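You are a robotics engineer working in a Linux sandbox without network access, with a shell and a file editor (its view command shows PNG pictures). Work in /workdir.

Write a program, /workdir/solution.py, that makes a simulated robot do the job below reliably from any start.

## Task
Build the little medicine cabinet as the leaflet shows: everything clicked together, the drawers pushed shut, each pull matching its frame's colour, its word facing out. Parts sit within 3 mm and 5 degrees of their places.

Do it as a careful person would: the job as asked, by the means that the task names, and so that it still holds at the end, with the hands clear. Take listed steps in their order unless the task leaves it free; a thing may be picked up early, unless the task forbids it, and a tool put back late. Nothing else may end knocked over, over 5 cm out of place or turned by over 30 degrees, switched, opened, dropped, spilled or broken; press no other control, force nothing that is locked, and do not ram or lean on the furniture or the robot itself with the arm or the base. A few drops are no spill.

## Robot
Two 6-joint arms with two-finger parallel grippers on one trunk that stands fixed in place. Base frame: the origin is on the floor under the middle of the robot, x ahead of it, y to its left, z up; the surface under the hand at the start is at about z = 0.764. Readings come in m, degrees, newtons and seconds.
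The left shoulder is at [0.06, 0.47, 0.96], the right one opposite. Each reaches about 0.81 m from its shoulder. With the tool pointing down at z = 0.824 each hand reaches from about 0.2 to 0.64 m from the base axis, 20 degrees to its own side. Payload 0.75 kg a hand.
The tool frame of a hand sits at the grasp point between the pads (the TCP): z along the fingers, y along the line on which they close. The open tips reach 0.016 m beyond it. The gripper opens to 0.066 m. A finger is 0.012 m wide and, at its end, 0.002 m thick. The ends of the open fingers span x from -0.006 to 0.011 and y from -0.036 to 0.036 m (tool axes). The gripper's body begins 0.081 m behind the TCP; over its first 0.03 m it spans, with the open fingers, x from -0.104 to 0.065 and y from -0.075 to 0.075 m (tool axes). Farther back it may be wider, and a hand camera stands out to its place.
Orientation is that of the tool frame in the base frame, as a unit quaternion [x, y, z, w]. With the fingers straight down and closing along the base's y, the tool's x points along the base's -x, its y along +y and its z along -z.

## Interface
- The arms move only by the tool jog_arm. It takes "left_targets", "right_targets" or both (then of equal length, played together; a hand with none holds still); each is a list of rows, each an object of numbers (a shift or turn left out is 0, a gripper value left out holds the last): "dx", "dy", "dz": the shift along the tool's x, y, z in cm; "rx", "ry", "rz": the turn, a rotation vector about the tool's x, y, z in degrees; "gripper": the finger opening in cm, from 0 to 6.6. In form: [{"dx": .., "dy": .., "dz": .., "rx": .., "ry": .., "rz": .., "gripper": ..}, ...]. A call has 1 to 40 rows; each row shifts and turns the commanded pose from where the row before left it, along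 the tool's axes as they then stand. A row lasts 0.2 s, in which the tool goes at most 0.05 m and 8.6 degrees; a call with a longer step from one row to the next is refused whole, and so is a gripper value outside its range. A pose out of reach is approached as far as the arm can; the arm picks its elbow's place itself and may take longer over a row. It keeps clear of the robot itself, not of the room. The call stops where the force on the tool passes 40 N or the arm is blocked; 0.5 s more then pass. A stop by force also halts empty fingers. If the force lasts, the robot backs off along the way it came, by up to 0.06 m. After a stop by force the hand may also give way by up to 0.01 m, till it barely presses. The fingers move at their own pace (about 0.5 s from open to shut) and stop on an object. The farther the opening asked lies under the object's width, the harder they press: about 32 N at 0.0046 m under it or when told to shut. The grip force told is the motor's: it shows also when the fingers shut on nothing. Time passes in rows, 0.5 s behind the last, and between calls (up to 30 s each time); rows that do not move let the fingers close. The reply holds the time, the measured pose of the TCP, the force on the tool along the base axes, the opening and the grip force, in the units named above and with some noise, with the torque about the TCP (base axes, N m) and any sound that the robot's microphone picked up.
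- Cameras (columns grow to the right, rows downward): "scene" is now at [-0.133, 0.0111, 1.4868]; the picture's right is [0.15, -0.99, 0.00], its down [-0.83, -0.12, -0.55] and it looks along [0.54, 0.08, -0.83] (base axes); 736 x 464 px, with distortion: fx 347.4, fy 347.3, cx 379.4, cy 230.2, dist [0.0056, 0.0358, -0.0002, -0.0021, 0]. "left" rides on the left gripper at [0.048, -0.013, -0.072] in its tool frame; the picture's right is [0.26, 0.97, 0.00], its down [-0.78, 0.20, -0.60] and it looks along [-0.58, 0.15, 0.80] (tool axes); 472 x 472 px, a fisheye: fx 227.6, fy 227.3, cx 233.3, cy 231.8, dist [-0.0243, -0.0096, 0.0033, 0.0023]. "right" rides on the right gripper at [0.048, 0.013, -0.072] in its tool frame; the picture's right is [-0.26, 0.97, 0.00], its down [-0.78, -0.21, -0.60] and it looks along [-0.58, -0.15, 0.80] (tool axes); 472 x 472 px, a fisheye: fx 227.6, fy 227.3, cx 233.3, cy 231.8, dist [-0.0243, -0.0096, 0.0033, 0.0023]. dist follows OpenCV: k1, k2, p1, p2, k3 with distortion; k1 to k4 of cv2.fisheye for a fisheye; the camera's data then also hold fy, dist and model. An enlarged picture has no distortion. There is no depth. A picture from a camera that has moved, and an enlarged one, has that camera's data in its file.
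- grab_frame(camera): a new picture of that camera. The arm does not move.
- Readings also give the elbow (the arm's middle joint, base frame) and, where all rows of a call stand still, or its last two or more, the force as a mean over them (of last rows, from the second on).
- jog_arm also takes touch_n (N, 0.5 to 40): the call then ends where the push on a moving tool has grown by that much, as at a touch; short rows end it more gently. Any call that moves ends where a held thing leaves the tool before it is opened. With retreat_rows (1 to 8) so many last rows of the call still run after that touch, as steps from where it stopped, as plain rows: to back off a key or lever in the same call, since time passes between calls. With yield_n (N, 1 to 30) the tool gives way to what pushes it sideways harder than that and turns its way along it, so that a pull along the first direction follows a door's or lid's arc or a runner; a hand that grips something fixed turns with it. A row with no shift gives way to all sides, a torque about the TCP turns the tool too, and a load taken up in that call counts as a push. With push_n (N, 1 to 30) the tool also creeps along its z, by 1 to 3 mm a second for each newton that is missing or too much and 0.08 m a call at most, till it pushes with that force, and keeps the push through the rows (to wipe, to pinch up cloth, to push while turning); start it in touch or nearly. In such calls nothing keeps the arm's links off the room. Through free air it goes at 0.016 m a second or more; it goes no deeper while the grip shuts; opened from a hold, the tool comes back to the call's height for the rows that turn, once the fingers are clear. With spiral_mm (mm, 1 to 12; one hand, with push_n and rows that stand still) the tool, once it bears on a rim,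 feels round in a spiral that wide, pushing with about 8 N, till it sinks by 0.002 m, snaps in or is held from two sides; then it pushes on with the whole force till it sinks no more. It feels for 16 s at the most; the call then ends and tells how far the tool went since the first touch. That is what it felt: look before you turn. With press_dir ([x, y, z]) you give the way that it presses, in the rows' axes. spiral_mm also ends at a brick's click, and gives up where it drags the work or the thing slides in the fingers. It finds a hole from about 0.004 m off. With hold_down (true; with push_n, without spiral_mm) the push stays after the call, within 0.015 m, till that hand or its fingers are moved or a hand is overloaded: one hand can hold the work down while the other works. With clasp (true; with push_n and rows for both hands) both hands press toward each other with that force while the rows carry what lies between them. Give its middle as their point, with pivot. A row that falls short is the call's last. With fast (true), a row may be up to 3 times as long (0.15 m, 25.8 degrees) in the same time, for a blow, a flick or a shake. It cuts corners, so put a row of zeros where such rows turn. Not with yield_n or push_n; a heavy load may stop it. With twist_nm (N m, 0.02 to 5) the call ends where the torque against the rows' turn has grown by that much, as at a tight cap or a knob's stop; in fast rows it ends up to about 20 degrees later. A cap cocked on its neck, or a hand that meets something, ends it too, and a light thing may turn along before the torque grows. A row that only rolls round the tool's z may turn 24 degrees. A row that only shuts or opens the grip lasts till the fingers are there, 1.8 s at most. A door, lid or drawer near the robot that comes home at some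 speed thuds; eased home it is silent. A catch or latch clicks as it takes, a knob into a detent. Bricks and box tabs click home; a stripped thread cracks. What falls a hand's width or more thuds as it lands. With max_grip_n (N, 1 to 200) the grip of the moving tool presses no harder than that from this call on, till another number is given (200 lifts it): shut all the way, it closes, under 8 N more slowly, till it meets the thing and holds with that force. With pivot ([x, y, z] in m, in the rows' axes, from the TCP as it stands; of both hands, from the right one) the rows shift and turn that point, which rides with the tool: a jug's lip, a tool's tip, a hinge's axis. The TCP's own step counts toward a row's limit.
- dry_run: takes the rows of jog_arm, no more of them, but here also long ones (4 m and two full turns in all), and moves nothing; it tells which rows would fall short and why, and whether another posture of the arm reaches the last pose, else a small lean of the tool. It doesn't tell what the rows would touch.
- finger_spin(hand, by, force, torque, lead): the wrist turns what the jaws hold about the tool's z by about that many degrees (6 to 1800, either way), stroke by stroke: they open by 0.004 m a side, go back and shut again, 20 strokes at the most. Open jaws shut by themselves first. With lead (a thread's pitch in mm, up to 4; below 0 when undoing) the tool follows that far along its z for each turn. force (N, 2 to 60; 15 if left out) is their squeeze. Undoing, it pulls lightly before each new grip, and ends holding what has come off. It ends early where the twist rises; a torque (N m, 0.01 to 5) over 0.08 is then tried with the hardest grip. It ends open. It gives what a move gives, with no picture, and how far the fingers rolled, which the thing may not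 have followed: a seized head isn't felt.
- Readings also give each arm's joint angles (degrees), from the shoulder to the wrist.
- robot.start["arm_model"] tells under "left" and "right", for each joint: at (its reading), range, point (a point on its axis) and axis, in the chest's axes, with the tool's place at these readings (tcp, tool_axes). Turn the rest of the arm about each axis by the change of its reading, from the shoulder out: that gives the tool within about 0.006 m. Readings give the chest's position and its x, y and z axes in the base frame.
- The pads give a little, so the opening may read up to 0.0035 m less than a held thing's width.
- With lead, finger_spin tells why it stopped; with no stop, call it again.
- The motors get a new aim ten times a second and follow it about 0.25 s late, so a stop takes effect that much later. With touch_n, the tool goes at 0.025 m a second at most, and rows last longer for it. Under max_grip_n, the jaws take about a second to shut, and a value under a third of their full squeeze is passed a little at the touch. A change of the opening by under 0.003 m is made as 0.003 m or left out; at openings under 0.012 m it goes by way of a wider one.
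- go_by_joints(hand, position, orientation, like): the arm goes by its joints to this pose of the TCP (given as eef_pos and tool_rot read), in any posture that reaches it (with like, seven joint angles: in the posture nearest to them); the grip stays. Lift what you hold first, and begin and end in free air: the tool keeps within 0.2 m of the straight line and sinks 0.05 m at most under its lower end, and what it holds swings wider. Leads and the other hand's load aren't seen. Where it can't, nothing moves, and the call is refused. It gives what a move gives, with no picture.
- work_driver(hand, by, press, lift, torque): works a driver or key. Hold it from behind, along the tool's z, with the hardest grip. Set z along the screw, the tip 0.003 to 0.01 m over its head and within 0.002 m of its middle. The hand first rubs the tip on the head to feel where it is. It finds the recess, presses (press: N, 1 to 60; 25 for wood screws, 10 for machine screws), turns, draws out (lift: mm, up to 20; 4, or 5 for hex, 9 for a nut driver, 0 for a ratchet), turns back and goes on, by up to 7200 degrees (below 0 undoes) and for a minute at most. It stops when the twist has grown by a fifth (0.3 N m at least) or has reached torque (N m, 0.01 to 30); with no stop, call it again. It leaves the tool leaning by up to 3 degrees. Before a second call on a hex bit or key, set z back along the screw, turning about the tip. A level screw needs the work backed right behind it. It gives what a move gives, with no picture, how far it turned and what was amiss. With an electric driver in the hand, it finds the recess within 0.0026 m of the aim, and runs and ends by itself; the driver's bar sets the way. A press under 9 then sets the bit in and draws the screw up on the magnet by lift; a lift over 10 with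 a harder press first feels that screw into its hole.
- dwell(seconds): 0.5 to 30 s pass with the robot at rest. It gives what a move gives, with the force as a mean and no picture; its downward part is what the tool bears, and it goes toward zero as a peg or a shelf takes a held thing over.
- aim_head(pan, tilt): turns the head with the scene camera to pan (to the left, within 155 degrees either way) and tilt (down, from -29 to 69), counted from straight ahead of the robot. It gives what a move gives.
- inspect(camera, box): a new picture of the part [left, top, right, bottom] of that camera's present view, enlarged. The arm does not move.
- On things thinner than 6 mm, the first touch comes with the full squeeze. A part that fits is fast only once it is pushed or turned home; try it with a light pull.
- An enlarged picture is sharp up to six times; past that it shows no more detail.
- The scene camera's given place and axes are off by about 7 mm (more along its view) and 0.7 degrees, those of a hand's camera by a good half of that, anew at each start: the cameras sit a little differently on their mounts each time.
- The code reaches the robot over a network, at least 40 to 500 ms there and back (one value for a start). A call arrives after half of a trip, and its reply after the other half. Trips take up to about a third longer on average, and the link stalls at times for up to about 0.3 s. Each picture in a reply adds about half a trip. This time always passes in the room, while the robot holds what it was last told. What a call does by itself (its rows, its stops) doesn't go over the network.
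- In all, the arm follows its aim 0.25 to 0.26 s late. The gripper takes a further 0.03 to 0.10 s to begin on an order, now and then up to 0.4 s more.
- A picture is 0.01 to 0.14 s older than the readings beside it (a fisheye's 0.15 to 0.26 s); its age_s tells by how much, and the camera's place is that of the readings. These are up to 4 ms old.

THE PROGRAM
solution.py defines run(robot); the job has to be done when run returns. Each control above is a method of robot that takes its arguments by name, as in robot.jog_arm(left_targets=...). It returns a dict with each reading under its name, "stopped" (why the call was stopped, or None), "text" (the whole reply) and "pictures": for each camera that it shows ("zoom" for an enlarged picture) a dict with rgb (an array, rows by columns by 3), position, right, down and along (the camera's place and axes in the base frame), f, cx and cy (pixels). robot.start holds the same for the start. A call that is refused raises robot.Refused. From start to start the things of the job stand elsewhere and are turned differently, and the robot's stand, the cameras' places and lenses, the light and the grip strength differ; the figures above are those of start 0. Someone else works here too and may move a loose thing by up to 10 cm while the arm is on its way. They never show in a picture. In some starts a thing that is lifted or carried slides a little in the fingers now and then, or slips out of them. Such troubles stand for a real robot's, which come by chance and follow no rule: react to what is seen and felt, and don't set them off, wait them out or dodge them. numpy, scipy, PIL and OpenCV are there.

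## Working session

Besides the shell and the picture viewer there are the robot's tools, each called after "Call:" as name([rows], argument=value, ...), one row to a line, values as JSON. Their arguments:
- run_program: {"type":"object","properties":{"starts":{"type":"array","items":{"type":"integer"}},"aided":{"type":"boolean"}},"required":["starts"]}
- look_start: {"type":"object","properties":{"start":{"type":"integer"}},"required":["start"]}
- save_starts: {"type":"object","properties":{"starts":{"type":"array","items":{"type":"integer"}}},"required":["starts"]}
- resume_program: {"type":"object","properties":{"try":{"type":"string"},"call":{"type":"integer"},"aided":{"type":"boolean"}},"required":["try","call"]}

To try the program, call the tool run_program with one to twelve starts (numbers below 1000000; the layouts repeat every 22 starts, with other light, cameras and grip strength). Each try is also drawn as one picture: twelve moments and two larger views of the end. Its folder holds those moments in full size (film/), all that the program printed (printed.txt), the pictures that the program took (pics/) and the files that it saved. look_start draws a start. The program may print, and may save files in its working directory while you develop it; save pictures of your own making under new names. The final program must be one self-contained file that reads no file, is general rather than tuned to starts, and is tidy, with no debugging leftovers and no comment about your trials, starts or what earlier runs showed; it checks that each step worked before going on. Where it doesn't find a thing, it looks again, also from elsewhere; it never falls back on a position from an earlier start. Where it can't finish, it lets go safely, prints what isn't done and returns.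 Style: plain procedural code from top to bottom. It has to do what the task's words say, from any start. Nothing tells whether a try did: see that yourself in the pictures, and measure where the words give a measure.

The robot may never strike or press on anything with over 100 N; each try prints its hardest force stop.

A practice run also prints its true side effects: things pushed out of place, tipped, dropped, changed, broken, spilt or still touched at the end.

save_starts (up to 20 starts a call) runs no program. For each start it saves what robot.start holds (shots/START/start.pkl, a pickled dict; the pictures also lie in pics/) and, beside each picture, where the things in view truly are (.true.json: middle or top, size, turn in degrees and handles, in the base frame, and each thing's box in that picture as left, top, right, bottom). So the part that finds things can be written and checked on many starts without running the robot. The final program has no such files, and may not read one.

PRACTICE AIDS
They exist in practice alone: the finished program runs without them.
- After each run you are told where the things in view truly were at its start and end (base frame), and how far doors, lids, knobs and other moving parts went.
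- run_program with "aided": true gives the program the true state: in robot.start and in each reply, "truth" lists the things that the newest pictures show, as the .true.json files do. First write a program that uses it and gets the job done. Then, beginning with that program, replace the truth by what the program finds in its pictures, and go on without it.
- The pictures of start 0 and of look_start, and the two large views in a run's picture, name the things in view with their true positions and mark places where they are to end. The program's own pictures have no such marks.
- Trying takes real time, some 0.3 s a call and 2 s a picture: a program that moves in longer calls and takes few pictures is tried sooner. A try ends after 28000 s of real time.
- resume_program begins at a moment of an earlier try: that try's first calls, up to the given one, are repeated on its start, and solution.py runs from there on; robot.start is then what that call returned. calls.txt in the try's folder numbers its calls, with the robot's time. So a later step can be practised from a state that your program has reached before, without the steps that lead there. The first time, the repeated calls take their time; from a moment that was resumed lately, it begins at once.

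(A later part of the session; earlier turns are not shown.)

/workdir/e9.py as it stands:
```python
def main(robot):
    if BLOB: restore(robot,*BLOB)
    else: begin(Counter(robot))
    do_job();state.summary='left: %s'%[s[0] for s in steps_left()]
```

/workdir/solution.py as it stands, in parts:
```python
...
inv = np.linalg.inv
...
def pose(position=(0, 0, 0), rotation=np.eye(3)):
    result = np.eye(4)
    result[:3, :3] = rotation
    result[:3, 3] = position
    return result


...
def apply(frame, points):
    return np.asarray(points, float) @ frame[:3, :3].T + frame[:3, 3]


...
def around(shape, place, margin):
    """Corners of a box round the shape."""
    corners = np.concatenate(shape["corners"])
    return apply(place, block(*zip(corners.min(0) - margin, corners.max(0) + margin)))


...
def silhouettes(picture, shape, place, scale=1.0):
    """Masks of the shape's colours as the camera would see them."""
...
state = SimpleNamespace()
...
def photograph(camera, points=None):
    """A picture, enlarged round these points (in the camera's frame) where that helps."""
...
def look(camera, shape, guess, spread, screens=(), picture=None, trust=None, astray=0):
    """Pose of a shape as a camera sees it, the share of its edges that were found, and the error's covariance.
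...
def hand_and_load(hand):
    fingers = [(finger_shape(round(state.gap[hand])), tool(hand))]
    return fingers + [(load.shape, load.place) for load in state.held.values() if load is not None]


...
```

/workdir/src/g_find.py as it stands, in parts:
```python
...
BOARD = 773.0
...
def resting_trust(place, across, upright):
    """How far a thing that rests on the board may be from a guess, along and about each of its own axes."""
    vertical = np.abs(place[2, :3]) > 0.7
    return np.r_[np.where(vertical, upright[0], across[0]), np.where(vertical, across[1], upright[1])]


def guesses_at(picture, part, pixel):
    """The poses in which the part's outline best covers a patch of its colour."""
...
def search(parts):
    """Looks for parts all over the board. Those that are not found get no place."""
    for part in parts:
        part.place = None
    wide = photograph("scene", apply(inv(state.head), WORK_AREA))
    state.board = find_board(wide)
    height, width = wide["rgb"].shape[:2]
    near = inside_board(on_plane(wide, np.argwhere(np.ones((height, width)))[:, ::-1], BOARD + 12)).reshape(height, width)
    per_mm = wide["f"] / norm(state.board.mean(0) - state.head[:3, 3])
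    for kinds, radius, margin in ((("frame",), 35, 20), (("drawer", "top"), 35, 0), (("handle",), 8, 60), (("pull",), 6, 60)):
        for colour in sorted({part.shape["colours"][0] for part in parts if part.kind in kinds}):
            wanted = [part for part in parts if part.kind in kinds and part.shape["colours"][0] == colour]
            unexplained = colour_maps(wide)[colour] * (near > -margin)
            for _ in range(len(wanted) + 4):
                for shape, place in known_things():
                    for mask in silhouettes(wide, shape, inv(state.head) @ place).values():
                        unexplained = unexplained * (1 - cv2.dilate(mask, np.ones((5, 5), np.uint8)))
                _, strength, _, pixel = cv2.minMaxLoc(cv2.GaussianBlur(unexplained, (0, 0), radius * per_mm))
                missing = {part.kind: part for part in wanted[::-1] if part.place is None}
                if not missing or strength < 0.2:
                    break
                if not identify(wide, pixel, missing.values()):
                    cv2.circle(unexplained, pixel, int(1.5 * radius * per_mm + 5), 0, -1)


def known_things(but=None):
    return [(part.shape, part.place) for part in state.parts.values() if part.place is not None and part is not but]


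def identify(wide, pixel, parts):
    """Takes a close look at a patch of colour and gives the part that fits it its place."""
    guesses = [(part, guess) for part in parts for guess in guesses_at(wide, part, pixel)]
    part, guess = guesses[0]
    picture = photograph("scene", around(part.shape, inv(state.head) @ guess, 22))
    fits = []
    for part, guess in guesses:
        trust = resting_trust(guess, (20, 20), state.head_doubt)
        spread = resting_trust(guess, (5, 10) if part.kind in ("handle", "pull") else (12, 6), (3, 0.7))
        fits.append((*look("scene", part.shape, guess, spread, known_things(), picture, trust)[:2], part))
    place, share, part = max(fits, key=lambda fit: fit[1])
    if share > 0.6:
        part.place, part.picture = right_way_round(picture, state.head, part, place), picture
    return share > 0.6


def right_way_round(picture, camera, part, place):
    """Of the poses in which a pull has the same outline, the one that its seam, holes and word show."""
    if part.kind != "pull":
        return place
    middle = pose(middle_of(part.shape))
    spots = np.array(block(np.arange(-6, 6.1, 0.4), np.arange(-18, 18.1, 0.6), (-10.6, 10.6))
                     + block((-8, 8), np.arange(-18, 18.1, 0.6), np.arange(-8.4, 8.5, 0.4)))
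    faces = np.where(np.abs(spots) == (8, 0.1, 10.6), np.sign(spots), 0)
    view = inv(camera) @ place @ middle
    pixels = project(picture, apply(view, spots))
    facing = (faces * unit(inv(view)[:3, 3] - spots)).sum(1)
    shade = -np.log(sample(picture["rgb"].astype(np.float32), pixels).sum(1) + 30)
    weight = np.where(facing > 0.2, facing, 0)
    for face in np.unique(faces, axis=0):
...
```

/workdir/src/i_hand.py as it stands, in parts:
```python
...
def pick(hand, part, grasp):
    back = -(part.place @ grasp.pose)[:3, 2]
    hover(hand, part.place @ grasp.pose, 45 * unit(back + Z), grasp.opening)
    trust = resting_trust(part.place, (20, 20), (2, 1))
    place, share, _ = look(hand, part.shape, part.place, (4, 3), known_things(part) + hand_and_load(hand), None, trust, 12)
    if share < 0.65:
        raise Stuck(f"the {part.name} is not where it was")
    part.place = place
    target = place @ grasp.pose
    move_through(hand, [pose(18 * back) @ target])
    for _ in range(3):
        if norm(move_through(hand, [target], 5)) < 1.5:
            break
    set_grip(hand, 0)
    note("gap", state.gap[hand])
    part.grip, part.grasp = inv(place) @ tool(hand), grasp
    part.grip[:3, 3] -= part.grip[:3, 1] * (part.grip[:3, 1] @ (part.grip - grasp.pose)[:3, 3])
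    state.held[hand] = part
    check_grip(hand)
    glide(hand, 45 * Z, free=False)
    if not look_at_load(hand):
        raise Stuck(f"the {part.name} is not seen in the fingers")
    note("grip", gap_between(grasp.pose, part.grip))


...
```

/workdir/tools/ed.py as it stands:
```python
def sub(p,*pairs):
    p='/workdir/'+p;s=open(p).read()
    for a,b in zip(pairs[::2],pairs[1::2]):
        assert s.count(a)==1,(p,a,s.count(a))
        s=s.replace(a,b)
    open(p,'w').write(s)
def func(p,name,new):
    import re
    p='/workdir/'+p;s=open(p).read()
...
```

```bash
cd /workdir && cat tools/ed.py && cat > /tmp/e1.py <<'EOF'
import sys; sys.path.insert(0,'tools')
from ed import *
func('src/g_find.py','identify','''def identify(wide, pixel, parts):
    """Takes a close look at a patch of colour and gives the part that fits it its place."""
    guesses = [(part, guess) for part in parts for guess in guesses_at(wide, part, pixel)]
    part, guess = guesses[0]
    picture = photograph("scene", around(part.shape, inv(state.head) @ guess, 22))
    fits = []
    for part, guess in guesses:
        trust = resting_trust(guess, (20, 20), state.head_doubt)
        spread = resting_trust(guess, (5, 10) if part.kind in ("handle", "pull") else (12, 6), (3, 0.7))
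        fits.append((*look("scene", part.shape, guess, spread, known_things(), picture, trust)[:2], part))
    place, share, part = max(fits, key=lambda fit: fit[1])
    if share < 0.75 and state.ready:
        askew = [(*look("scene", part.shape, guess, spread, known_things(), picture, (25, 25))[:2], part)
                 for part, guess in guesses for spread in ((10, 8), (12, 14))]
        place, share, part = max(fits + [fit for fit in askew if fit[1] > share + 0.1], key=lambda fit: fit[1])
        ray, sunk = apply(place, part.middle) - state.head[:3, 3], BOARD - lowest(part.shape, place)
        place = pose(ray * max(sunk - 2, 0) / ray[2]) @ place
    if share > 0.6:
        part.place, part.picture = right_way_round(picture, state.head, part, place), picture
    return share > 0.6


def lowest(shape, place):
    return apply(place, np.concatenate(shape["corners"]))[:, 2].min()


def lies_flat(part):
    return np.abs(part.place[2, :3]).max() > np.cos(np.radians(3)) and lowest(part.shape, part.place) < BOARD + 9
''')
sub('src/i_hand.py','''    trust = resting_trust(part.place, (20, 20), (2, 1))
    place, share, _ = look(hand, part.shape, part.place, (4, 3), known_things(part) + hand_and_load(hand), None, trust, 12)
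''','''    spread, trust = ((4, 3), resting_trust(part.place, (20, 20), (2, 1))) if lies_flat(part) else ((9, 5), (20, 20))
    place, share, _ = look(hand, part.shape, part.place, spread, known_things(part) + hand_and_load(hand), None, trust, 12)
''')
sub('src/g_find.py','''                    for mask in silhouettes(wide, shape, inv(state.head) @ place).values():
                        unexplained = unexplained * (1 - cv2.dilate(mask, np.ones((5, 5), np.uint8)))
''','''                    for name, mask in silhouettes(wide, shape, inv(state.head) @ place).items():
                        if colour in (name, "white"):
                            unexplained = unexplained * (1 - cv2.dilate(mask, np.ones((5, 5), np.uint8)))
''')
sub('dev.py','MAXT=4','MAXT=6')
EOF
python3 /tmp/e1.py && python3 tools/res.py && ./mk.sh blob.py e9.py && cat blob.py && python3 -m pyflakes solution.py 2>/dev/null | head
```

```text
def sub(p,*pairs):
    p='/workdir/'+p;s=open(p).read()
    for a,b in zip(pairs[::2],pairs[1::2]):
        assert s.count(a)==1,(p,a,s.count(a))
        s=s.replace(a,b)
    open(p,'w').write(s)
def func(p,name,new):
    import re
    p='/workdir/'+p;s=open(p).read()
    m=re.search(r'^(@cache\n)?def '+name+r'\(.*?(?=\n\n\n|\n*\Z)',s,re.S|re.M);assert m,name
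    s=s[:m.start()]+new.strip('\n')+s[m.end():]
    open(p,'w').write(re.sub(r'\n{4,}','\n\n\n',s))
BLOB=None
```

```bash
cd /workdir && cat > tools/names.py <<'EOF'
import ast,builtins,sys,symtable
src=open(sys.argv[1] if len(sys.argv)>1 else 'solution.py').read()
t=symtable.symtable(src,'s','exec')
g={s.get_name() for s in t.get_symbols() if s.is_assigned() or s.is_imported() or s.is_namespace()}|set(dir(builtins))
used=set()
def walk(t):
    for s in t.get_symbols():
        if s.is_referenced() and (s.is_global() or t.get_type()=='module'):
            used.add(s.get_name())
            if s.get_name() not in g: print('undefined',s.get_name(),'in',t.get_name())
        if t.get_type()=='function' and s.is_local() and not s.is_referenced() and not s.is_parameter() and s.get_name()!='_' and not any(s.get_name() in [x.get_name() for x in c.get_symbols()] for c in t.get_children()): print('unused local',s.get_name(),t.get_name())
    for c in t.get_children(): walk(c)
walk(t)
print('unused globals',sorted(n for n in g-set(dir(builtins))-used))
EOF
python3 tools/names.py
```

```text
unused local angles post
unused local probes make_shape
unused local outline finger_shape
unused local side finger_shape
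unused local side hand_shape
unused local line edge_evidence
unused local here jacobian
unused local ahead turn_joint
unused local scores guesses_at
unused local kinds search
unused local heights travel
unused local level travel
unused local inward travel
unused local tools plan
unused local points sight
unused local offset run_up
unused local place drawer_goals
unused local name restore
unused globals ['ON_BACK', '_time', 'run', 'tpose', 'tr']
```

Call:
run_program(starts=[0,1,2,4,5,6,7,8,10,12,13,14], aided=true)

```text
start 0: the program ran to its end; ended at 1471 s after 725 calls; force stops 0; side effects: none; picture: runs/029_start0/film.png
truly, at the start (base frame, m): blue drawer frame middle [0.445, 0.22, 0.801], turned -90.0 degrees; small drawer middle [0.34, 0.515, 0.794], turned -90.0 degrees; small drawer middle [0.34, 0.37, 0.794], turned -90.0 degrees; small drawer middle [0.34, 0.07, 0.794], turned -90.0 degrees; green drawer frame middle [0.505, 0.37, 0.8], turned -90.0 degrees; yellow drawer frame middle [0.505, 0.515, 0.8], turned -90.0 degrees; cabinet top middle [0.505, 0.07, 0.783], turned -90.0 degrees; carrying handle middle [0.54, -0.07, 0.794], turned -90.0 degrees; blue drawer pull middle [0.274, -0.076, 0.781], turned 165.0 degrees; green drawer pull middle [0.488, -0.024, 0.781], turned 57.0 degrees; yellow drawer pull middle [0.414, -0.082, 0.781], turned 6.0 degrees; medicine cabinet kit board middle [0.415, 0.22, 0.768], turned -90.0 degrees; medicine cabinet leaflet middle [0.707, 0.207, 0.897], turned -92.0 degrees
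truly, at the end (base frame, m): blue drawer frame middle [0.455, 0.227, 0.801], turned -87.0 degrees; small drawer middle [0.439, 0.227, 0.904], turned -88.0 degrees; small drawer middle [0.44, 0.227, 0.853], turned -87.0 degrees; small drawer middle [0.44, 0.226, 0.803], turned -87.0 degrees; green drawer frame middle [0.455, 0.227, 0.852], turned -87.0 degrees; yellow drawer frame middle [0.455, 0.227, 0.902], turned -88.0 degrees; cabinet top middle [0.455, 0.227, 0.935], turned -88.0 degrees; carrying handle middle [0.455, 0.227, 0.954], turned -88.0 degrees; blue drawer pull middle [0.383, 0.223, 0.797], turned -87.0 degrees; green drawer pull middle [0.383, 0.224, 0.847], turned -87.0 degrees; yellow drawer pull middle [0.381, 0.224, 0.897], turned -86.0 degrees; yellow t-shirt middle [0.377, -0.427, 0.775], its own corners (two of the hem, then the upper outer ends) [[0.486, -0.4, 0.777], [0.485, -0.475, 0.772], [0.406, -0.494, 0.773], [0.406, -0.364, 0.775]], the middle of its top edge [0.488, -0.423, 0.773], 29% lying open; right tool box catch middle [0.638, -0.427, 0.896], turned to 0.0 degrees (shut 0.0, open 100.0); medicine cabinet kit board middle [0.415, 0.22, 0.768], turned -90.0 degrees
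truly, parts that move: right tool box catch turns from 0 (shut) to 100 (open) degrees: 0 at the start, 0 to 0 on the way, 0 at the end
left: [] []

start 1: the program ran to its end; ended at 1120 s after 490 calls; force stops 0; side effects: none; picture: runs/029_start1/film.png
truly, at the start (base frame, m): blue drawer frame middle [0.443, 0.213, 0.801], turned -90.0 degrees; small drawer middle [0.339, 0.508, 0.794], turned -90.0 degrees; small drawer middle [0.338, 0.363, 0.794], turned -90.0 degrees; small drawer middle [0.338, 0.063, 0.794], turned -90.0 degrees; green drawer frame middle [0.503, 0.363, 0.8], turned -90.0 degrees; yellow drawer frame middle [0.503, 0.508, 0.8], turned -90.0 degrees; cabinet top middle [0.503, 0.063, 0.783], turned -90.0 degrees; carrying handle middle [0.538, -0.077, 0.794], turned -90.0 degrees; blue drawer pull middle [0.373, -0.124, 0.781], turned 134.0 degrees; green drawer pull middle [0.373, -0.023, 0.781], turned -29.0 degrees; yellow drawer pull middle [0.278, -0.112, 0.781], turned 81.0 degrees; medicine cabinet kit board middle [0.413, 0.213, 0.768], turned -90.0 degrees; medicine cabinet leaflet middle [0.7, 0.235, 0.897], turned -91.0 degrees
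truly, at the end (base frame, m): blue drawer frame middle [0.451, 0.219, 0.801], turned -87.0 degrees; small drawer middle [0.339, 0.508, 0.794], turned -90.0 degrees; small drawer middle [0.388, 0.216, 0.853], turned -87.0 degrees; small drawer middle [0.436, 0.219, 0.803], turned -87.0 degrees; green drawer frame middle [0.451, 0.219, 0.852], turned -87.0 degrees; yellow drawer frame middle [0.451, 0.219, 0.902], turned -87.0 degrees; cabinet top middle [0.451, 0.219, 0.935], turned -87.0 degrees; carrying handle middle [0.451, 0.219, 0.954], turned -87.0 degrees; green drawer pull middle [0.373, -0.023, 0.781], turned -29.0 degrees; yellow drawer pull middle [0.278, -0.112, 0.781], turned 81.0 degrees; yellow t-shirt middle [0.377, -0.427, 0.775], its own corners (two of the hem, then the upper outer ends) [[0.486, -0.4, 0.777], [0.485, -0.475, 0.772], [0.406, -0.494, 0.773], [0.406, -0.364, 0.775]], the middle of its top edge [0.488, -0.423, 0.773], 29% lying open; right tool box catch middle [0.638, -0.427, 0.896], turned to 0.0 degrees (shut 0.0, open 100.0); medicine cabinet kit board middle [0.413, 0.213, 0.768], turned -90.0 degrees
truly, parts that move: right tool box catch turns from 0 (shut) to 100 (open) degrees: 0 at the start, 0 to 0 on the way, 0 at the end
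 last): | line 1913, in run | line 1920, in main | line 1859, in do_job | line 1898, in note | RuntimeError: troubles |  ['the green frame is not where it was', 'no drawer is found that can be put in', 'no drawer is found that can be put in', 'no drawer is found that can be put in', 'no drawer is found that can be put in', 'no drawer is found that can be put in']

start 2: the program ran to its end; ended at 1480 s after 684 calls; force stops 0; side effects: none; picture: runs/029_start2/film.png
truly, at the start (base frame, m): blue drawer frame middle [0.445, 0.22, 0.801], turned -90.0 degrees; small drawer middle [0.341, 0.515, 0.794], turned -90.0 degrees; small drawer middle [0.34, 0.37, 0.794], turned -90.0 degrees; small drawer middle [0.334, 0.06, 0.794], turned 7.0 degrees; green drawer frame middle [0.505, 0.37, 0.8], turned -90.0 degrees; yellow drawer frame middle [0.505, 0.515, 0.8], turned -90.0 degrees; cabinet top middle [0.496, 0.061, 0.783], turned -143.0 degrees; carrying handle middle [0.54, -0.07, 0.794], turned -90.0 degrees; blue drawer pull middle [0.404, -0.117, 0.781], turned 158.0 degrees; green drawer pull middle [0.472, -0.091, 0.781], turned 61.0 degrees; yellow drawer pull middle [0.262, -0.09, 0.781], turned -102.0 degrees; medicine cabinet kit board middle [0.415, 0.22, 0.768], turned -90.0 degrees
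truly, at the end (base frame, m): blue drawer frame middle [0.457, 0.22, 0.801], turned -90.0 degrees; small drawer middle [0.442, 0.22, 0.904], turned -90.0 degrees; small drawer middle [0.441, 0.22, 0.853], turned -90.0 degrees; small drawer middle [0.441, 0.22, 0.803], turned -90.0 degrees; green drawer frame middle [0.457, 0.22, 0.852], turned -90.0 degrees; yellow drawer frame middle [0.457, 0.22, 0.902], turned -90.0 degrees; cabinet top middle [0.457, 0.22, 0.935], turned -90.0 degrees; carrying handle middle [0.457, 0.22, 0.954], turned -90.0 degrees; blue drawer pull middle [0.384, 0.22, 0.797], turned -89.0 degrees; green drawer pull middle [0.384, 0.22, 0.847], turned -89.0 degrees; yellow drawer pull middle [0.384, 0.219, 0.897], turned -89.0 degrees; yellow t-shirt middle [0.376, -0.428, 0.775], its own corners (two of the hem, then the upper outer ends) [[0.486, -0.4, 0.777], [0.485, -0.475, 0.772], [0.406, -0.494, 0.773], [0.406, -0.364, 0.775]], the middle of its top edge [0.488, -0.423, 0.773], 29% lying open; right tool box catch middle [0.638, -0.427, 0.896], turned to 0.0 degrees (shut 0.0, open 100.0); medicine cabinet kit board middle [0.415, 0.22, 0.768], turned -90.0 degrees
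truly, parts that move: right tool box catch turns from 0 (shut) to 100 (open) degrees: 0 at the start, 0 to 0 on the way, 0 at the end
left: [] []

start 4: the program ran to its end; ended at 653 s after 298 calls; force stops 0; side effects: none; picture: runs/029_start4/film.png
truly, at the start (base frame, m): blue drawer frame middle [0.445, 0.12, 0.801], turned -90.0 degrees; small drawer middle [0.34, 0.415, 0.794], turned -90.0 degrees; small drawer middle [0.34, 0.27, 0.794], turned -90.0 degrees; small drawer middle [0.302, -0.056, 0.794], turned -178.0 degrees; green drawer frame middle [0.505, 0.27, 0.8], turned -90.0 degrees; yellow drawer frame middle [0.505, 0.415, 0.8], turned -90.0 degrees; cabinet top middle [0.505, -0.03, 0.783], turned -90.0 degrees; carrying handle middle [0.54, -0.17, 0.794], turned -90.0 degrees; blue drawer pull middle [0.393, -0.079, 0.781], turned 136.0 degrees; green drawer pull middle [0.445, -0.128, 0.781], turned 76.0 degrees; yellow drawer pull middle [0.306, -0.183, 0.781], turned -108.0 degrees; medicine cabinet kit board middle [0.415, 0.12, 0.768], turned -90.0 degrees; medicine cabinet leaflet middle [0.704, 0.134, 0.897], turned -89.0 degrees
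truly, at the end (base frame, m): blue drawer frame middle [0.447, 0.121, 0.801], turned -90.0 degrees; small drawer middle [0.34, 0.415, 0.794], turned -90.0 degrees; small drawer middle [0.433, 0.121, 0.803], turned -90.0 degrees; small drawer middle [0.302, -0.056, 0.794], turned -178.0 degrees; green drawer frame middle [0.447, 0.121, 0.852], turned -90.0 degrees; yellow drawer frame middle [0.447, 0.121, 0.902], turned -90.0 degrees; cabinet top middle [0.447, 0.121, 0.935], turned -90.0 degrees; carrying handle middle [0.447, 0.121, 0.954], turned 90.0 degrees; blue drawer pull middle [0.393, -0.079, 0.781], turned 136.0 degrees; green drawer pull middle [0.445, -0.128, 0.781], turned 76.0 degrees; yellow drawer pull middle [0.306, -0.183, 0.781], turned -108.0 degrees; yellow t-shirt middle [0.377, -0.527, 0.775], its own corners (two of the hem, then the upper outer ends) [[0.486, -0.5, 0.777], [0.485, -0.575, 0.772], [0.406, -0.594, 0.773], [0.406, -0.464, 0.775]], the middle of its top edge [0.488, -0.523, 0.773], 29% lying open; right tool box catch middle [0.638, -0.527, 0.896], turned to 0.0 degrees (shut 0.0, open 100.0)
truly, parts that move: right tool box catch turns from 0 (shut) to 100 (open) degrees: 0 at the start, 0 to 0 on the way, 0 at the end
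 last): | line 1913, in run | line 1920, in main | line 1859, in do_job | line 1898, in note | RuntimeError: troubles |  ['no way found to take the blue pull to its place', 'no way found to take the blue pull to its place', 'no way found to take the blue pull to its place', 'no way found to take the blue pull to its place', 'no way found to take the blue pull to its place', 'no way found to take the blue pull to its place']

start 5: the program ran to its end; ended at 1788 s after 741 calls; force stops 0; side effects: none; picture: runs/029_start5/film.png
truly, at the start (base frame, m): blue drawer frame middle [0.445, 0.22, 0.801], turned -90.0 degrees; small drawer middle [0.34, 0.515, 0.794], turned -90.0 degrees; small drawer middle [0.34, 0.37, 0.794], turned -90.0 degrees; small drawer middle [0.291, 0.044, 0.794], turned 176.0 degrees; green drawer frame middle [0.505, 0.37, 0.8], turned -90.0 degrees; yellow drawer frame middle [0.505, 0.515, 0.8], turned -90.0 degrees; cabinet top middle [0.505, 0.07, 0.783], turned -90.0 degrees; carrying handle middle [0.54, -0.07, 0.794], turned -90.0 degrees; blue drawer pull middle [0.411, 0.062, 0.781], turned 1.0 degrees; green drawer pull middle [0.41, 0.02, 0.781], turned -4.0 degrees; yellow drawer pull middle [0.404, -0.071, 0.781], turned 116.0 degrees; medicine cabinet kit board middle [0.415, 0.22, 0.768], turned -90.0 degrees; medicine cabinet leaflet middle [0.706, 0.23, 0.897], turned -89.0 degrees
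truly, at the end (base frame, m): blue drawer frame middle [0.451, 0.23, 0.801], turned -88.0 degrees; small drawer middle [0.435, 0.229, 0.904], turned -88.0 degrees; small drawer middle [0.436, 0.23, 0.853], turned -88.0 degrees; small drawer middle [0.436, 0.229, 0.803], turned -88.0 degrees; green drawer frame middle [0.451, 0.23, 0.852], turned -88.0 degrees; yellow drawer frame middle [0.451, 0.23, 0.902], turned -88.0 degrees; cabinet top middle [0.451, 0.23, 0.935], turned -88.0 degrees; carrying handle middle [0.451, 0.23, 0.954], turned -88.0 degrees; blue drawer pull middle [0.379, 0.227, 0.797], turned -88.0 degrees; green drawer pull middle [0.379, 0.228, 0.847], turned -87.0 degrees; yellow drawer pull middle [0.377, 0.227, 0.897], turned -87.0 degrees; yellow t-shirt middle [0.377, -0.427, 0.775], its own corners (two of the hem, then the upper outer ends) [[0.486, -0.4, 0.777], [0.485, -0.475, 0.772], [0.406, -0.494, 0.773], [0.406, -0.364, 0.775]], the middle of its top edge [0.488, -0.423, 0.773], 29% lying open; right tool box catch middle [0.638, -0.427, 0.896], turned to 0.0 degrees (shut 0.0, open 100.0); medicine cabinet kit board middle [0.415, 0.22, 0.768], turned -90.0 degrees
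truly, parts that move: right tool box catch turns from 0 (shut) to 100 (open) degrees: 0 at the start, 0 to 0 on the way, 0 at the end
 last): | line 1913, in run | line 1920, in main | line 1859, in do_job | line 1898, in note | RuntimeError: troubles |  ["the drawers' fronts are not seen", "the drawers' fronts are not seen", "the drawers' fronts are not seen", "the drawers' fronts are not seen", "the drawers' fronts are not seen", "the drawers' fronts are not seen"]

start 6: the program ran to its end; ended at 1647 s after 801 calls; force stops 0; side effects: none; picture: runs/029_start6/film.png
truly, at the start (base frame, m): blue drawer frame middle [0.439, 0.227, 0.801], turned -90.0 degrees; small drawer middle [0.335, 0.522, 0.794], turned -90.0 degrees; small drawer middle [0.334, 0.377, 0.794], turned -90.0 degrees; small drawer middle [0.282, 0.052, 0.794], turned -172.0 degrees; green drawer frame middle [0.499, 0.377, 0.8], turned -90.0 degrees; yellow drawer frame middle [0.499, 0.522, 0.8], turned -90.0 degrees; cabinet top middle [0.439, 0.079, 0.783], turned 177.0 degrees; carrying handle middle [0.533, -0.063, 0.794], turned -90.0 degrees; blue drawer pull middle [0.323, -0.132, 0.781], turned 25.0 degrees; green drawer pull middle [0.397, -0.074, 0.781], turned -153.0 degrees; yellow drawer pull middle [0.491, -0.08, 0.781], turned -61.0 degrees; medicine cabinet kit board middle [0.409, 0.227, 0.768], turned -90.0 degrees; medicine cabinet leaflet middle [0.701, 0.185, 0.897], turned -92.0 degrees
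truly, at the end (base frame, m): blue drawer frame middle [0.473, 0.224, 0.801], turned -86.0 degrees; small drawer middle [0.456, 0.224, 0.904], turned -86.0 degrees; small drawer middle [0.459, 0.224, 0.803], turned -86.0 degrees; small drawer middle [0.459, 0.223, 0.853], turned -86.0 degrees; green drawer frame middle [0.473, 0.224, 0.852], turned -86.0 degrees; yellow drawer frame middle [0.473, 0.224, 0.902], turned -86.0 degrees; cabinet top middle [0.473, 0.224, 0.935], turned -86.0 degrees; carrying handle middle [0.473, 0.224, 0.954], turned -86.0 degrees; blue drawer pull middle [0.401, 0.219, 0.797], turned -86.0 degrees; green drawer pull middle [0.401, 0.219, 0.847], turned -85.0 degrees; yellow drawer pull middle [0.399, 0.22, 0.897], turned -85.0 degrees; yellow t-shirt middle [0.376, -0.428, 0.775], its own corners (two of the hem, then the upper outer ends) [[0.486, -0.4, 0.777], [0.485, -0.475, 0.772], [0.406, -0.494, 0.773], [0.406, -0.364, 0.775]], the middle of its top edge [0.488, -0.423, 0.773], 29% lying open; right tool box catch middle [0.638, -0.427, 0.896], turned to 0.0 degrees (shut 0.0, open 100.0); medicine cabinet kit board middle [0.409, 0.227, 0.768], turned -90.0 degrees
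truly, parts that move: right tool box catch turns from 0 (shut) to 100 (open) degrees: 0 at the start, 0 to 0 on the way, 0 at the end
left: [] []

start 7: the program ran to its end; ended at 1499 s after 725 calls; force stops 0; side effects: none; picture: runs/029_start7/film.png
truly, at the start (base frame, m): blue drawer frame middle [0.443, 0.222, 0.801], turned -90.0 degrees; small drawer middle [0.339, 0.517, 0.794], turned -90.0 degrees; small drawer middle [0.339, 0.372, 0.794], turned -90.0 degrees; small drawer middle [0.307, 0.06, 0.794], turned 63.0 degrees; green drawer frame middle [0.503, 0.372, 0.8], turned -90.0 degrees; yellow drawer frame middle [0.503, 0.517, 0.8], turned -90.0 degrees; cabinet top middle [0.503, 0.072, 0.783], turned -90.0 degrees; carrying handle middle [0.538, -0.068, 0.794], turned -90.0 degrees; blue drawer pull middle [0.374, -0.103, 0.781], turned -123.0 degrees; green drawer pull middle [0.413, -0.051, 0.781], turned 157.0 degrees; yellow drawer pull middle [0.326, -0.12, 0.781], turned -96.0 degrees; medicine cabinet kit board middle [0.413, 0.222, 0.768], turned -90.0 degrees; medicine cabinet leaflet middle [0.705, 0.22, 0.897], turned -90.0 degrees
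truly, at the end (base frame, m): blue drawer frame middle [0.45, 0.226, 0.801], turned -87.0 degrees; small drawer middle [0.435, 0.226, 0.904], turned -87.0 degrees; small drawer middle [0.436, 0.226, 0.853], turned -87.0 degrees; small drawer middle [0.436, 0.226, 0.803], turned -87.0 degrees; green drawer frame middle [0.45, 0.226, 0.852], turned -87.0 degrees; yellow drawer frame middle [0.45, 0.226, 0.902], turned -87.0 degrees; cabinet top middle [0.45, 0.226, 0.935], turned -87.0 degrees; carrying handle middle [0.45, 0.226, 0.954], turned -88.0 degrees; blue drawer pull middle [0.378, 0.223, 0.797], turned -86.0 degrees; green drawer pull middle [0.378, 0.223, 0.847], turned -86.0 degrees; yellow drawer pull middle [0.378, 0.223, 0.897], turned -87.0 degrees; yellow t-shirt middle [0.376, -0.428, 0.775], its own corners (two of the hem, then the upper outer ends) [[0.486, -0.4, 0.777], [0.485, -0.475, 0.772], [0.406, -0.494, 0.773], [0.406, -0.364, 0.775]], the middle of its top edge [0.488, -0.423, 0.773], 29% lying open; right tool box catch middle [0.638, -0.427, 0.896], turned to 0.0 degrees (shut 0.0, open 100.0); medicine cabinet kit board middle [0.414, 0.222, 0.768], turned -90.0 degrees
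truly, parts that move: right tool box catch turns from 0 (shut) to 100 (open) degrees: 0 at the start, 0 to 0 on the way, 0 at the end
left: [] []

start 8: the program ran to its end; ended at 2168 s after 1037 calls; force stops 0; side effects: none; picture: runs/029_start8/film.png
truly, at the start (base frame, m): blue drawer frame middle [0.445, 0.12, 0.801], turned -90.0 degrees; small drawer middle [0.34, 0.415, 0.794], turned -90.0 degrees; small drawer middle [0.34, 0.27, 0.794], turned -90.0 degrees; small drawer middle [0.34, -0.03, 0.794], turned -90.0 degrees; green drawer frame middle [0.505, 0.27, 0.8], turned -90.0 degrees; yellow drawer frame middle [0.505, 0.415, 0.8], turned -90.0 degrees; cabinet top middle [0.507, -0.039, 0.783], turned 14.0 degrees; carrying handle middle [0.54, -0.17, 0.794], turned -90.0 degrees; blue drawer pull middle [0.423, -0.205, 0.781], turned -15.0 degrees; green drawer pull middle [0.321, -0.137, 0.781], turned 134.0 degrees; yellow drawer pull middle [0.342, -0.193, 0.781], turned -166.0 degrees; medicine cabinet kit board middle [0.415, 0.12, 0.768], turned -90.0 degrees; medicine cabinet leaflet middle [0.705, 0.12, 0.897], turned -90.0 degrees
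truly, at the end (base frame, m): blue drawer frame middle [0.447, 0.144, 0.801], turned -87.0 degrees; small drawer middle [0.431, 0.143, 0.904], turned -87.0 degrees; small drawer middle [0.432, 0.142, 0.803], turned -87.0 degrees; small drawer middle [0.431, 0.143, 0.853], turned -87.0 degrees; green drawer frame middle [0.447, 0.144, 0.852], turned -87.0 degrees; yellow drawer frame middle [0.447, 0.144, 0.902], turned -87.0 degrees; cabinet top middle [0.447, 0.144, 0.935], turned 93.0 degrees; carrying handle middle [0.447, 0.144, 0.954], turned -88.0 degrees; blue drawer pull middle [0.375, 0.139, 0.797], turned -86.0 degrees; green drawer pull middle [0.373, 0.14, 0.847], turned -86.0 degrees; yellow drawer pull middle [0.374, 0.14, 0.897], turned -85.0 degrees; yellow t-shirt middle [0.376, -0.528, 0.775], its own corners (two of the hem, then the upper outer ends) [[0.486, -0.5, 0.777], [0.485, -0.575, 0.772], [0.406, -0.594, 0.773], [0.406, -0.464, 0.775]], the middle of its top edge [0.488, -0.523, 0.773], 29% lying open; right tool box catch middle [0.638, -0.527, 0.896], turned to 0.0 degrees (shut 0.0, open 100.0)
truly, parts that move: right tool box catch turns from 0 (shut) to 100 (open) degrees: 0 at the start, 0 to 0 on the way, 0 at the end
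 last): | line 1913, in run | line 1920, in main | line 1859, in do_job | line 1898, in note | RuntimeError: troubles |  ['the blue pull is not where it was', 'the blue pull cannot be taken the right way', 'the blue pull cannot be taken the right way', 'the blue pull cannot be taken the right way', "the drawers' fronts are not seen", "the drawers' fronts are not seen"]

start 10: the program ran to its end; ended at 363 s after 211 calls; force stops 0; side effects: none; picture: runs/029_start10/film.png
truly, at the start (base frame, m): blue drawer frame middle [0.445, 0.12, 0.801], turned -90.0 degrees; small drawer middle [0.34, 0.415, 0.794], turned -90.0 degrees; small drawer middle [0.34, 0.27, 0.794], turned -90.0 degrees; small drawer middle [0.34, -0.03, 0.794], turned -90.0 degrees; green drawer frame middle [0.505, 0.27, 0.8], turned -90.0 degrees; yellow drawer frame middle [0.505, 0.415, 0.8], turned -90.0 degrees; cabinet top middle [0.505, -0.03, 0.783], turned -90.0 degrees; carrying handle middle [0.54, -0.17, 0.794], turned -90.0 degrees; blue drawer pull middle [0.345, -0.141, 0.781], turned -147.0 degrees; green drawer pull middle [0.471, -0.19, 0.781], turned -147.0 degrees; yellow drawer pull middle [0.304, -0.192, 0.781], turned -14.0 degrees; medicine cabinet kit board middle [0.415, 0.12, 0.768], turned -90.0 degrees; medicine cabinet leaflet middle [0.705, 0.12, 0.897], turned -90.0 degrees
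truly, at the end (base frame, m): blue drawer frame middle [0.466, 0.117, 0.801], turned -91.0 degrees; small drawer middle [0.34, 0.415, 0.794], turned -90.0 degrees; small drawer middle [0.34, 0.27, 0.794], turned -90.0 degrees; small drawer middle [0.34, -0.03, 0.794], turned -90.0 degrees; green drawer frame middle [0.466, 0.117, 0.852], turned -91.0 degrees; yellow drawer frame middle [0.466, 0.117, 0.902], turned -91.0 degrees; cabinet top middle [0.505, -0.03, 0.783], turned -90.0 degrees; carrying handle middle [0.54, -0.17, 0.794], turned -90.0 degrees; blue drawer pull middle [0.345, -0.141, 0.781], turned -147.0 degrees; green drawer pull middle [0.471, -0.19, 0.781], turned -147.0 degrees; yellow drawer pull middle [0.304, -0.192, 0.781], turned -14.0 degrees; yellow t-shirt middle [0.377, -0.527, 0.775], its own corners (two of the hem, then the upper outer ends) [[0.486, -0.5, 0.777], [0.485, -0.575, 0.772], [0.406, -0.594, 0.773], [0.406, -0.464, 0.775]], the middle of its top edge [0.488, -0.523, 0.773], 29% lying open; right tool box catch middle [0.638, -0.527, 0.896], turned to 0.0 degrees (shut 0.0, open 100.0)
truly, parts that move: right tool box catch turns from 0 (shut) to 100 (open) degrees: 0 at the start, 0 to 0 on the way, 0 at the end
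 last): | line 1913, in run | line 1920, in main | line 1859, in do_job | line 1898, in note | RuntimeError: troubles |  ['no way found to take the top to its place', 'no way found to take the top to its place', 'no way found to take the top to its place', 'no way found to take the top to its place', 'no way found to take the top to its place', 'no way found to take the top to its place']

start 12: the program ran to its end; ended at 828 s after 429 calls; force stops 0; side effects: pd pull0 is still touched; picture: runs/029_start12/film.png
truly, at the start (base frame, m): blue drawer frame middle [0.445, 0.22, 0.801], turned -90.0 degrees; small drawer middle [0.34, 0.515, 0.794], turned -90.0 degrees; small drawer middle [0.34, 0.37, 0.794], turned -90.0 degrees; small drawer middle [0.329, 0.038, 0.794], turned 176.0 degrees; green drawer frame middle [0.505, 0.37, 0.8], turned -90.0 degrees; yellow drawer frame middle [0.505, 0.515, 0.8], turned -90.0 degrees; cabinet top middle [0.505, 0.07, 0.783], turned -90.0 degrees; carrying handle middle [0.54, -0.07, 0.794], turned -90.0 degrees; blue drawer pull middle [0.428, -0.025, 0.781], turned -4.0 degrees; green drawer pull middle [0.421, -0.07, 0.781], turned 38.0 degrees; yellow drawer pull middle [0.31, -0.111, 0.781], turned -23.0 degrees; medicine cabinet kit board middle [0.415, 0.22, 0.768], turned -90.0 degrees; medicine cabinet leaflet middle [0.705, 0.22, 0.897], turned -90.0 degrees
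truly, at the end (base frame, m): blue drawer frame middle [0.455, 0.226, 0.801], turned -90.0 degrees; small drawer middle [0.341, 0.515, 0.794], turned -90.0 degrees; small drawer middle [0.341, 0.37, 0.794], turned -90.0 degrees; small drawer middle [0.44, 0.226, 0.803], turned -90.0 degrees; green drawer frame middle [0.455, 0.226, 0.852], turned -90.0 degrees; yellow drawer frame middle [0.455, 0.226, 0.902], turned -90.0 degrees; cabinet top middle [0.455, 0.226, 0.935], turned -90.0 degrees; carrying handle middle [0.455, 0.226, 0.954], turned -90.0 degrees; blue drawer pull middle [0.283, 0.475, 1.062], turned -90.0 degrees; green drawer pull middle [0.421, -0.07, 0.781], turned 38.0 degrees; yellow drawer pull middle [0.31, -0.111, 0.781], turned -23.0 degrees; yellow t-shirt middle [0.377, -0.427, 0.775], its own corners (two of the hem, then the upper outer ends) [[0.486, -0.4, 0.777], [0.485, -0.475, 0.772], [0.406, -0.494, 0.773], [0.406, -0.364, 0.775]], the middle of its top edge [0.488, -0.423, 0.773], 29% lying open; right tool box catch middle [0.638, -0.427, 0.896], turned to 0.0 degrees (shut 0.0, open 100.0); medicine cabinet kit board middle [0.415, 0.22, 0.768], turned -90.0 degrees
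truly, parts that move: right tool box catch turns from 0 (shut) to 100 (open) degrees: 0 at the start, 0 to 0 on the way, 0 at the end
 last): | line 1913, in run | line 1920, in main | line 1859, in do_job | line 1898, in note | RuntimeError: troubles |  ['the place for the blue pull is not seen', 'no way found to take the blue pull to its place', 'no way found to take the blue pull to its place', 'no way found to take the blue pull to its place', 'no way found to take the blue pull to its place', 'no way found to take the blue pull to its place']

start 13: the program did not end by itself; ended at 1078 s after 512 calls; force stops 0; side effects: none; picture: runs/029_start13/film.png
truly, at the start (base frame, m): blue drawer frame middle [0.437, 0.217, 0.801], turned -90.0 degrees; small drawer middle [0.332, 0.512, 0.794], turned -90.0 degrees; small drawer middle [0.332, 0.367, 0.794], turned -90.0 degrees; small drawer middle [0.332, 0.067, 0.794], turned -90.0 degrees; green drawer frame middle [0.497, 0.367, 0.8], turned -90.0 degrees; yellow drawer frame middle [0.497, 0.512, 0.8], turned -90.0 degrees; cabinet top middle [0.497, 0.067, 0.783], turned -90.0 degrees; carrying handle middle [0.532, -0.073, 0.794], turned -90.0 degrees; blue drawer pull middle [0.267, -0.033, 0.781], turned -38.0 degrees; green drawer pull middle [0.413, -0.115, 0.781], turned 140.0 degrees; yellow drawer pull middle [0.349, -0.096, 0.781], turned 77.0 degrees; medicine cabinet kit board middle [0.407, 0.217, 0.768], turned -90.0 degrees; medicine cabinet leaflet middle [0.702, 0.208, 0.897], turned -88.0 degrees
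truly, at the end (base frame, m): blue drawer frame middle [0.465, 0.226, 0.801], turned -88.0 degrees; small drawer middle [0.332, 0.512, 0.794], turned -90.0 degrees; small drawer middle [0.451, 0.226, 0.853], turned -88.0 degrees; small drawer middle [0.451, 0.225, 0.803], turned -88.0 degrees; green drawer frame middle [0.465, 0.226, 0.852], turned -88.0 degrees; yellow drawer frame middle [0.465, 0.226, 0.902], turned -88.0 degrees; cabinet top middle [0.465, 0.226, 0.935], turned -88.0 degrees; carrying handle middle [0.465, 0.226, 0.954], turned -88.0 degrees; blue drawer pull middle [0.393, 0.223, 0.797], turned -88.0 degrees; green drawer pull middle [0.425, -0.096, 0.781], turned 180.0 degrees; yellow drawer pull middle [0.349, -0.096, 0.781], turned 77.0 degrees; medicine cabinet kit board middle [0.407, 0.217, 0.768], turned -90.0 degrees; yellow t-shirt middle [0.377, -0.427, 0.775], its own corners (two of the hem, then the upper outer ends) [[0.486, -0.4, 0.777], [0.485, -0.475, 0.772], [0.406, -0.494, 0.773], [0.406, -0.364, 0.775]], the middle of its top edge [0.488, -0.423, 0.773], 29% lying open; rubber mallet middle [0.66, -0.25, 0.793], turned 6.0 degrees; right tool box catch middle [0.638, -0.427, 0.896], turned to 0.0 degrees (shut 0.0, open 100.0); medicine cabinet leaflet middle [0.702, 0.208, 0.897], turned -88.0 degrees
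truly, parts that move: right tool box catch turns from 0 (shut) to 100 (open) degrees: 0 at the start, 0 to 0 on the way, 0 at the end

start 14: the program ran to its end; ended at 1847 s after 807 calls; force stops 0; side effects: none; picture: runs/029_start14/film.png
truly, at the start (base frame, m): blue drawer frame middle [0.445, 0.12, 0.801], turned -90.0 degrees; small drawer middle [0.34, 0.415, 0.794], turned -90.0 degrees; small drawer middle [0.34, 0.27, 0.794], turned -90.0 degrees; small drawer middle [0.34, -0.03, 0.794], turned -90.0 degrees; green drawer frame middle [0.505, 0.27, 0.8], turned -90.0 degrees; yellow drawer frame middle [0.505, 0.415, 0.8], turned -90.0 degrees; cabinet top middle [0.505, -0.03, 0.783], turned -90.0 degrees; carrying handle middle [0.54, -0.17, 0.794], turned -90.0 degrees; blue drawer pull middle [0.267, -0.125, 0.781], turned 62.0 degrees; green drawer pull middle [0.491, -0.138, 0.781], turned -123.0 degrees; yellow drawer pull middle [0.503, -0.201, 0.781], turned -91.0 degrees; medicine cabinet kit board middle [0.415, 0.12, 0.768], turned -90.0 degrees; medicine cabinet leaflet middle [0.704, 0.122, 0.897], turned -90.0 degrees
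truly, at the end (base frame, m): blue drawer frame middle [0.459, 0.127, 0.801], turned -85.0 degrees; small drawer middle [0.445, 0.126, 0.904], turned -84.0 degrees; small drawer middle [0.444, 0.126, 0.853], turned -85.0 degrees; small drawer middle [0.444, 0.126, 0.803], turned -85.0 degrees; green drawer frame middle [0.459, 0.127, 0.852], turned -85.0 degrees; yellow drawer frame middle [0.459, 0.127, 0.902], turned -85.0 degrees; cabinet top middle [0.459, 0.127, 0.935], turned -85.0 degrees; carrying handle middle [0.459, 0.127, 0.954], turned -86.0 degrees; blue drawer pull middle [0.387, 0.121, 0.797], turned -83.0 degrees; green drawer pull middle [0.387, 0.121, 0.847], turned -84.0 degrees; yellow drawer pull middle [0.387, 0.12, 0.897], turned -83.0 degrees; yellow t-shirt middle [0.377, -0.527, 0.775], its own corners (two of the hem, then the upper outer ends) [[0.486, -0.5, 0.777], [0.485, -0.575, 0.772], [0.406, -0.594, 0.773], [0.406, -0.464, 0.775]], the middle of its top edge [0.488, -0.523, 0.773], 29% lying open; right tool box catch middle [0.638, -0.527, 0.896], turned to 0.0 degrees (shut 0.0, open 100.0)
truly, parts that move: right tool box catch turns from 0 (shut) to 100 (open) degrees: 0 at the start, 0 to 0 on the way, 0 at the end
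left: [] ['the yellow frame does not go into its place', 'the place for the blue pull is not seen']
```

```bash
cd /workdir; ls -la runs/029_start13; tail -5 runs/029_start13/calls.txt | cut -c1-300; cat runs/029_start13/printed.txt | tail -5; du -sh runs/029_start0 runs; ls -la runs/029_start0 | head -20; df -h . | tail -1; free -m
```

```text
total 1608
drwxr-xr-x  4 agent agent    4096 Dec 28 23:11 .
drwxr-xr-x 54 agent agent    4096 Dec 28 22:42 ..
-rw-r--r--  1 agent agent   10302 Jan  1  1970 calls.txt
drwxr-xr-x  2 agent agent    4096 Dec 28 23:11 film
-rw-r--r--  1 agent agent 1500169 Jan  1  1970 film.png
drwxr-xr-x  2 agent agent   20480 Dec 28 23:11 pics
-rw-r--r--  1 agent agent       0 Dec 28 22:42 printed.txt
-rw-r--r--  1 agent agent   94749 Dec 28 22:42 solution.py
508 1071.3 s jog_arm
509 1073.0 s jog_arm
510 1074.2 s jog_arm
511 1077.3 s jog_arm
512 1077.5 s inspect
434M	runs/029_start0
6.4G	runs
total 327088
drwxr-xr-x  4 agent agent      4096 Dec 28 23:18 .
drwxr-xr-x 54 agent agent      4096 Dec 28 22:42 ..
-rw-r--r--  1 agent agent     14857 Jan  1  1970 calls.txt
drwxr-xr-x  2 agent agent      4096 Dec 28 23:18 film
-rw-r--r--  1 agent agent   1576871 Jan  1  1970 film.png
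-rw-r--r--  1 agent agent 291512412 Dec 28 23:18 log.pkl
-rw-r--r--  1 agent agent    104826 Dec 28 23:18 log.txt
-rw-r--r--  1 agent agent    337653 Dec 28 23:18 moves.pkl
drwxr-xr-x  2 agent agent     20480 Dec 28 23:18 pics
-rw-r--r--  1 agent agent        12 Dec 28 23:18 printed.txt
-rw-r--r--  1 agent agent  41237168 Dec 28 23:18 saves.pkl
-rw-r--r--  1 agent agent     94749 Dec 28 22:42 solution.py
/dev/vda        252G  8.4G   73G  11% /
               total        used        free      shared  buff/cache   available
Mem:            3984         381        2775          13        1064        3603
Swap:              0           0           0
```

```bash
cd /workdir && for s in 0 1 2 4 5 6 7 8 10 12 14; do echo -n "$s: "; stat -c %y runs/029_start$s/log.txt | cut -c12-19; done; for s in 0 8; do grep '==\|!!\|\. step' runs/029_start$s/log.txt | cut -c1-70 | paste -sd' ' | sed 's/== refreshed call/@/g; s/  . step//g; s/== set down call/sd/g; s/ t=[0-9]*//g' ; done
```

```text
0: 23:18:30
1: 23:12:44
2: 23:18:41
4: 23:00:25
5: 23:23:16
6: 23:21:48
7: 23:19:21
8: 23:32:00
10: 22:52:07
12: 23:04:30
14: 23:24:38
@ 35  click the green frame on @ 80  click the yellow frame on @ 130  click the top on @ 177  click the handle on sd 195 @ 240  put a drawer into the blue frame @ 282  push the drawer in the blue frame shut @ 295  click the blue pull on sd 310 @ 367  put a drawer into the green frame @ 417  push the drawer in the green frame shut @ 430  push the drawer in the blue frame shut @ 443  click the green pull on sd 460 sd 478 @ 539  put a drawer into the yellow frame @ 584  push the drawer in the yellow frame shut @ 597  push the drawer in the green frame shut @ 610  click the yellow pull on sd 627 sd 646 @ 714  check that all drawers are shut @ 725
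@ 35  click the green frame on @ 101  click the yellow frame on @ 143  click the top on @ 211  click the handle on sd 229 @ 266  put a drawer into the blue frame @ 310  push the drawer in the blue frame shut @ 324  click the blue pull on !! TROUBLE the blue pull is not where it was call 328 @ 335  click the blue pull on sd 353 sd 370 sd 385 sd 402 sd 417 sd 432 !! TROUBLE the blue pull cannot be taken the right way call 432 @ 436  click the blue pull on sd 452 sd 467 sd 482 sd 497 sd 512 sd 527 !! TROUBLE the blue pull cannot be taken the right way call 527 @ 531  click the blue pull on sd 547 sd 562 sd 577 sd 594 sd 611 sd 631 !! TROUBLE the blue pull cannot be taken the right way call 631 @ 635  click the blue pull on @ 749  push the drawer in the blue frame shut @ 762  put a drawer into the green frame @ 817  push the drawer in the green frame shut @ 830  click the green pull on sd 847 @ 897  put a drawer into the yellow frame @ 944  push the drawer in the yellow frame shut @ 957  click the yellow pull on sd 974 @ 1018  check that all drawers are shut !! TROUBLE the drawers' fronts are not seen call 1026 @ 1029  check that all drawers are shut !! TROUBLE the drawers' fronts are not seen call 1037
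```

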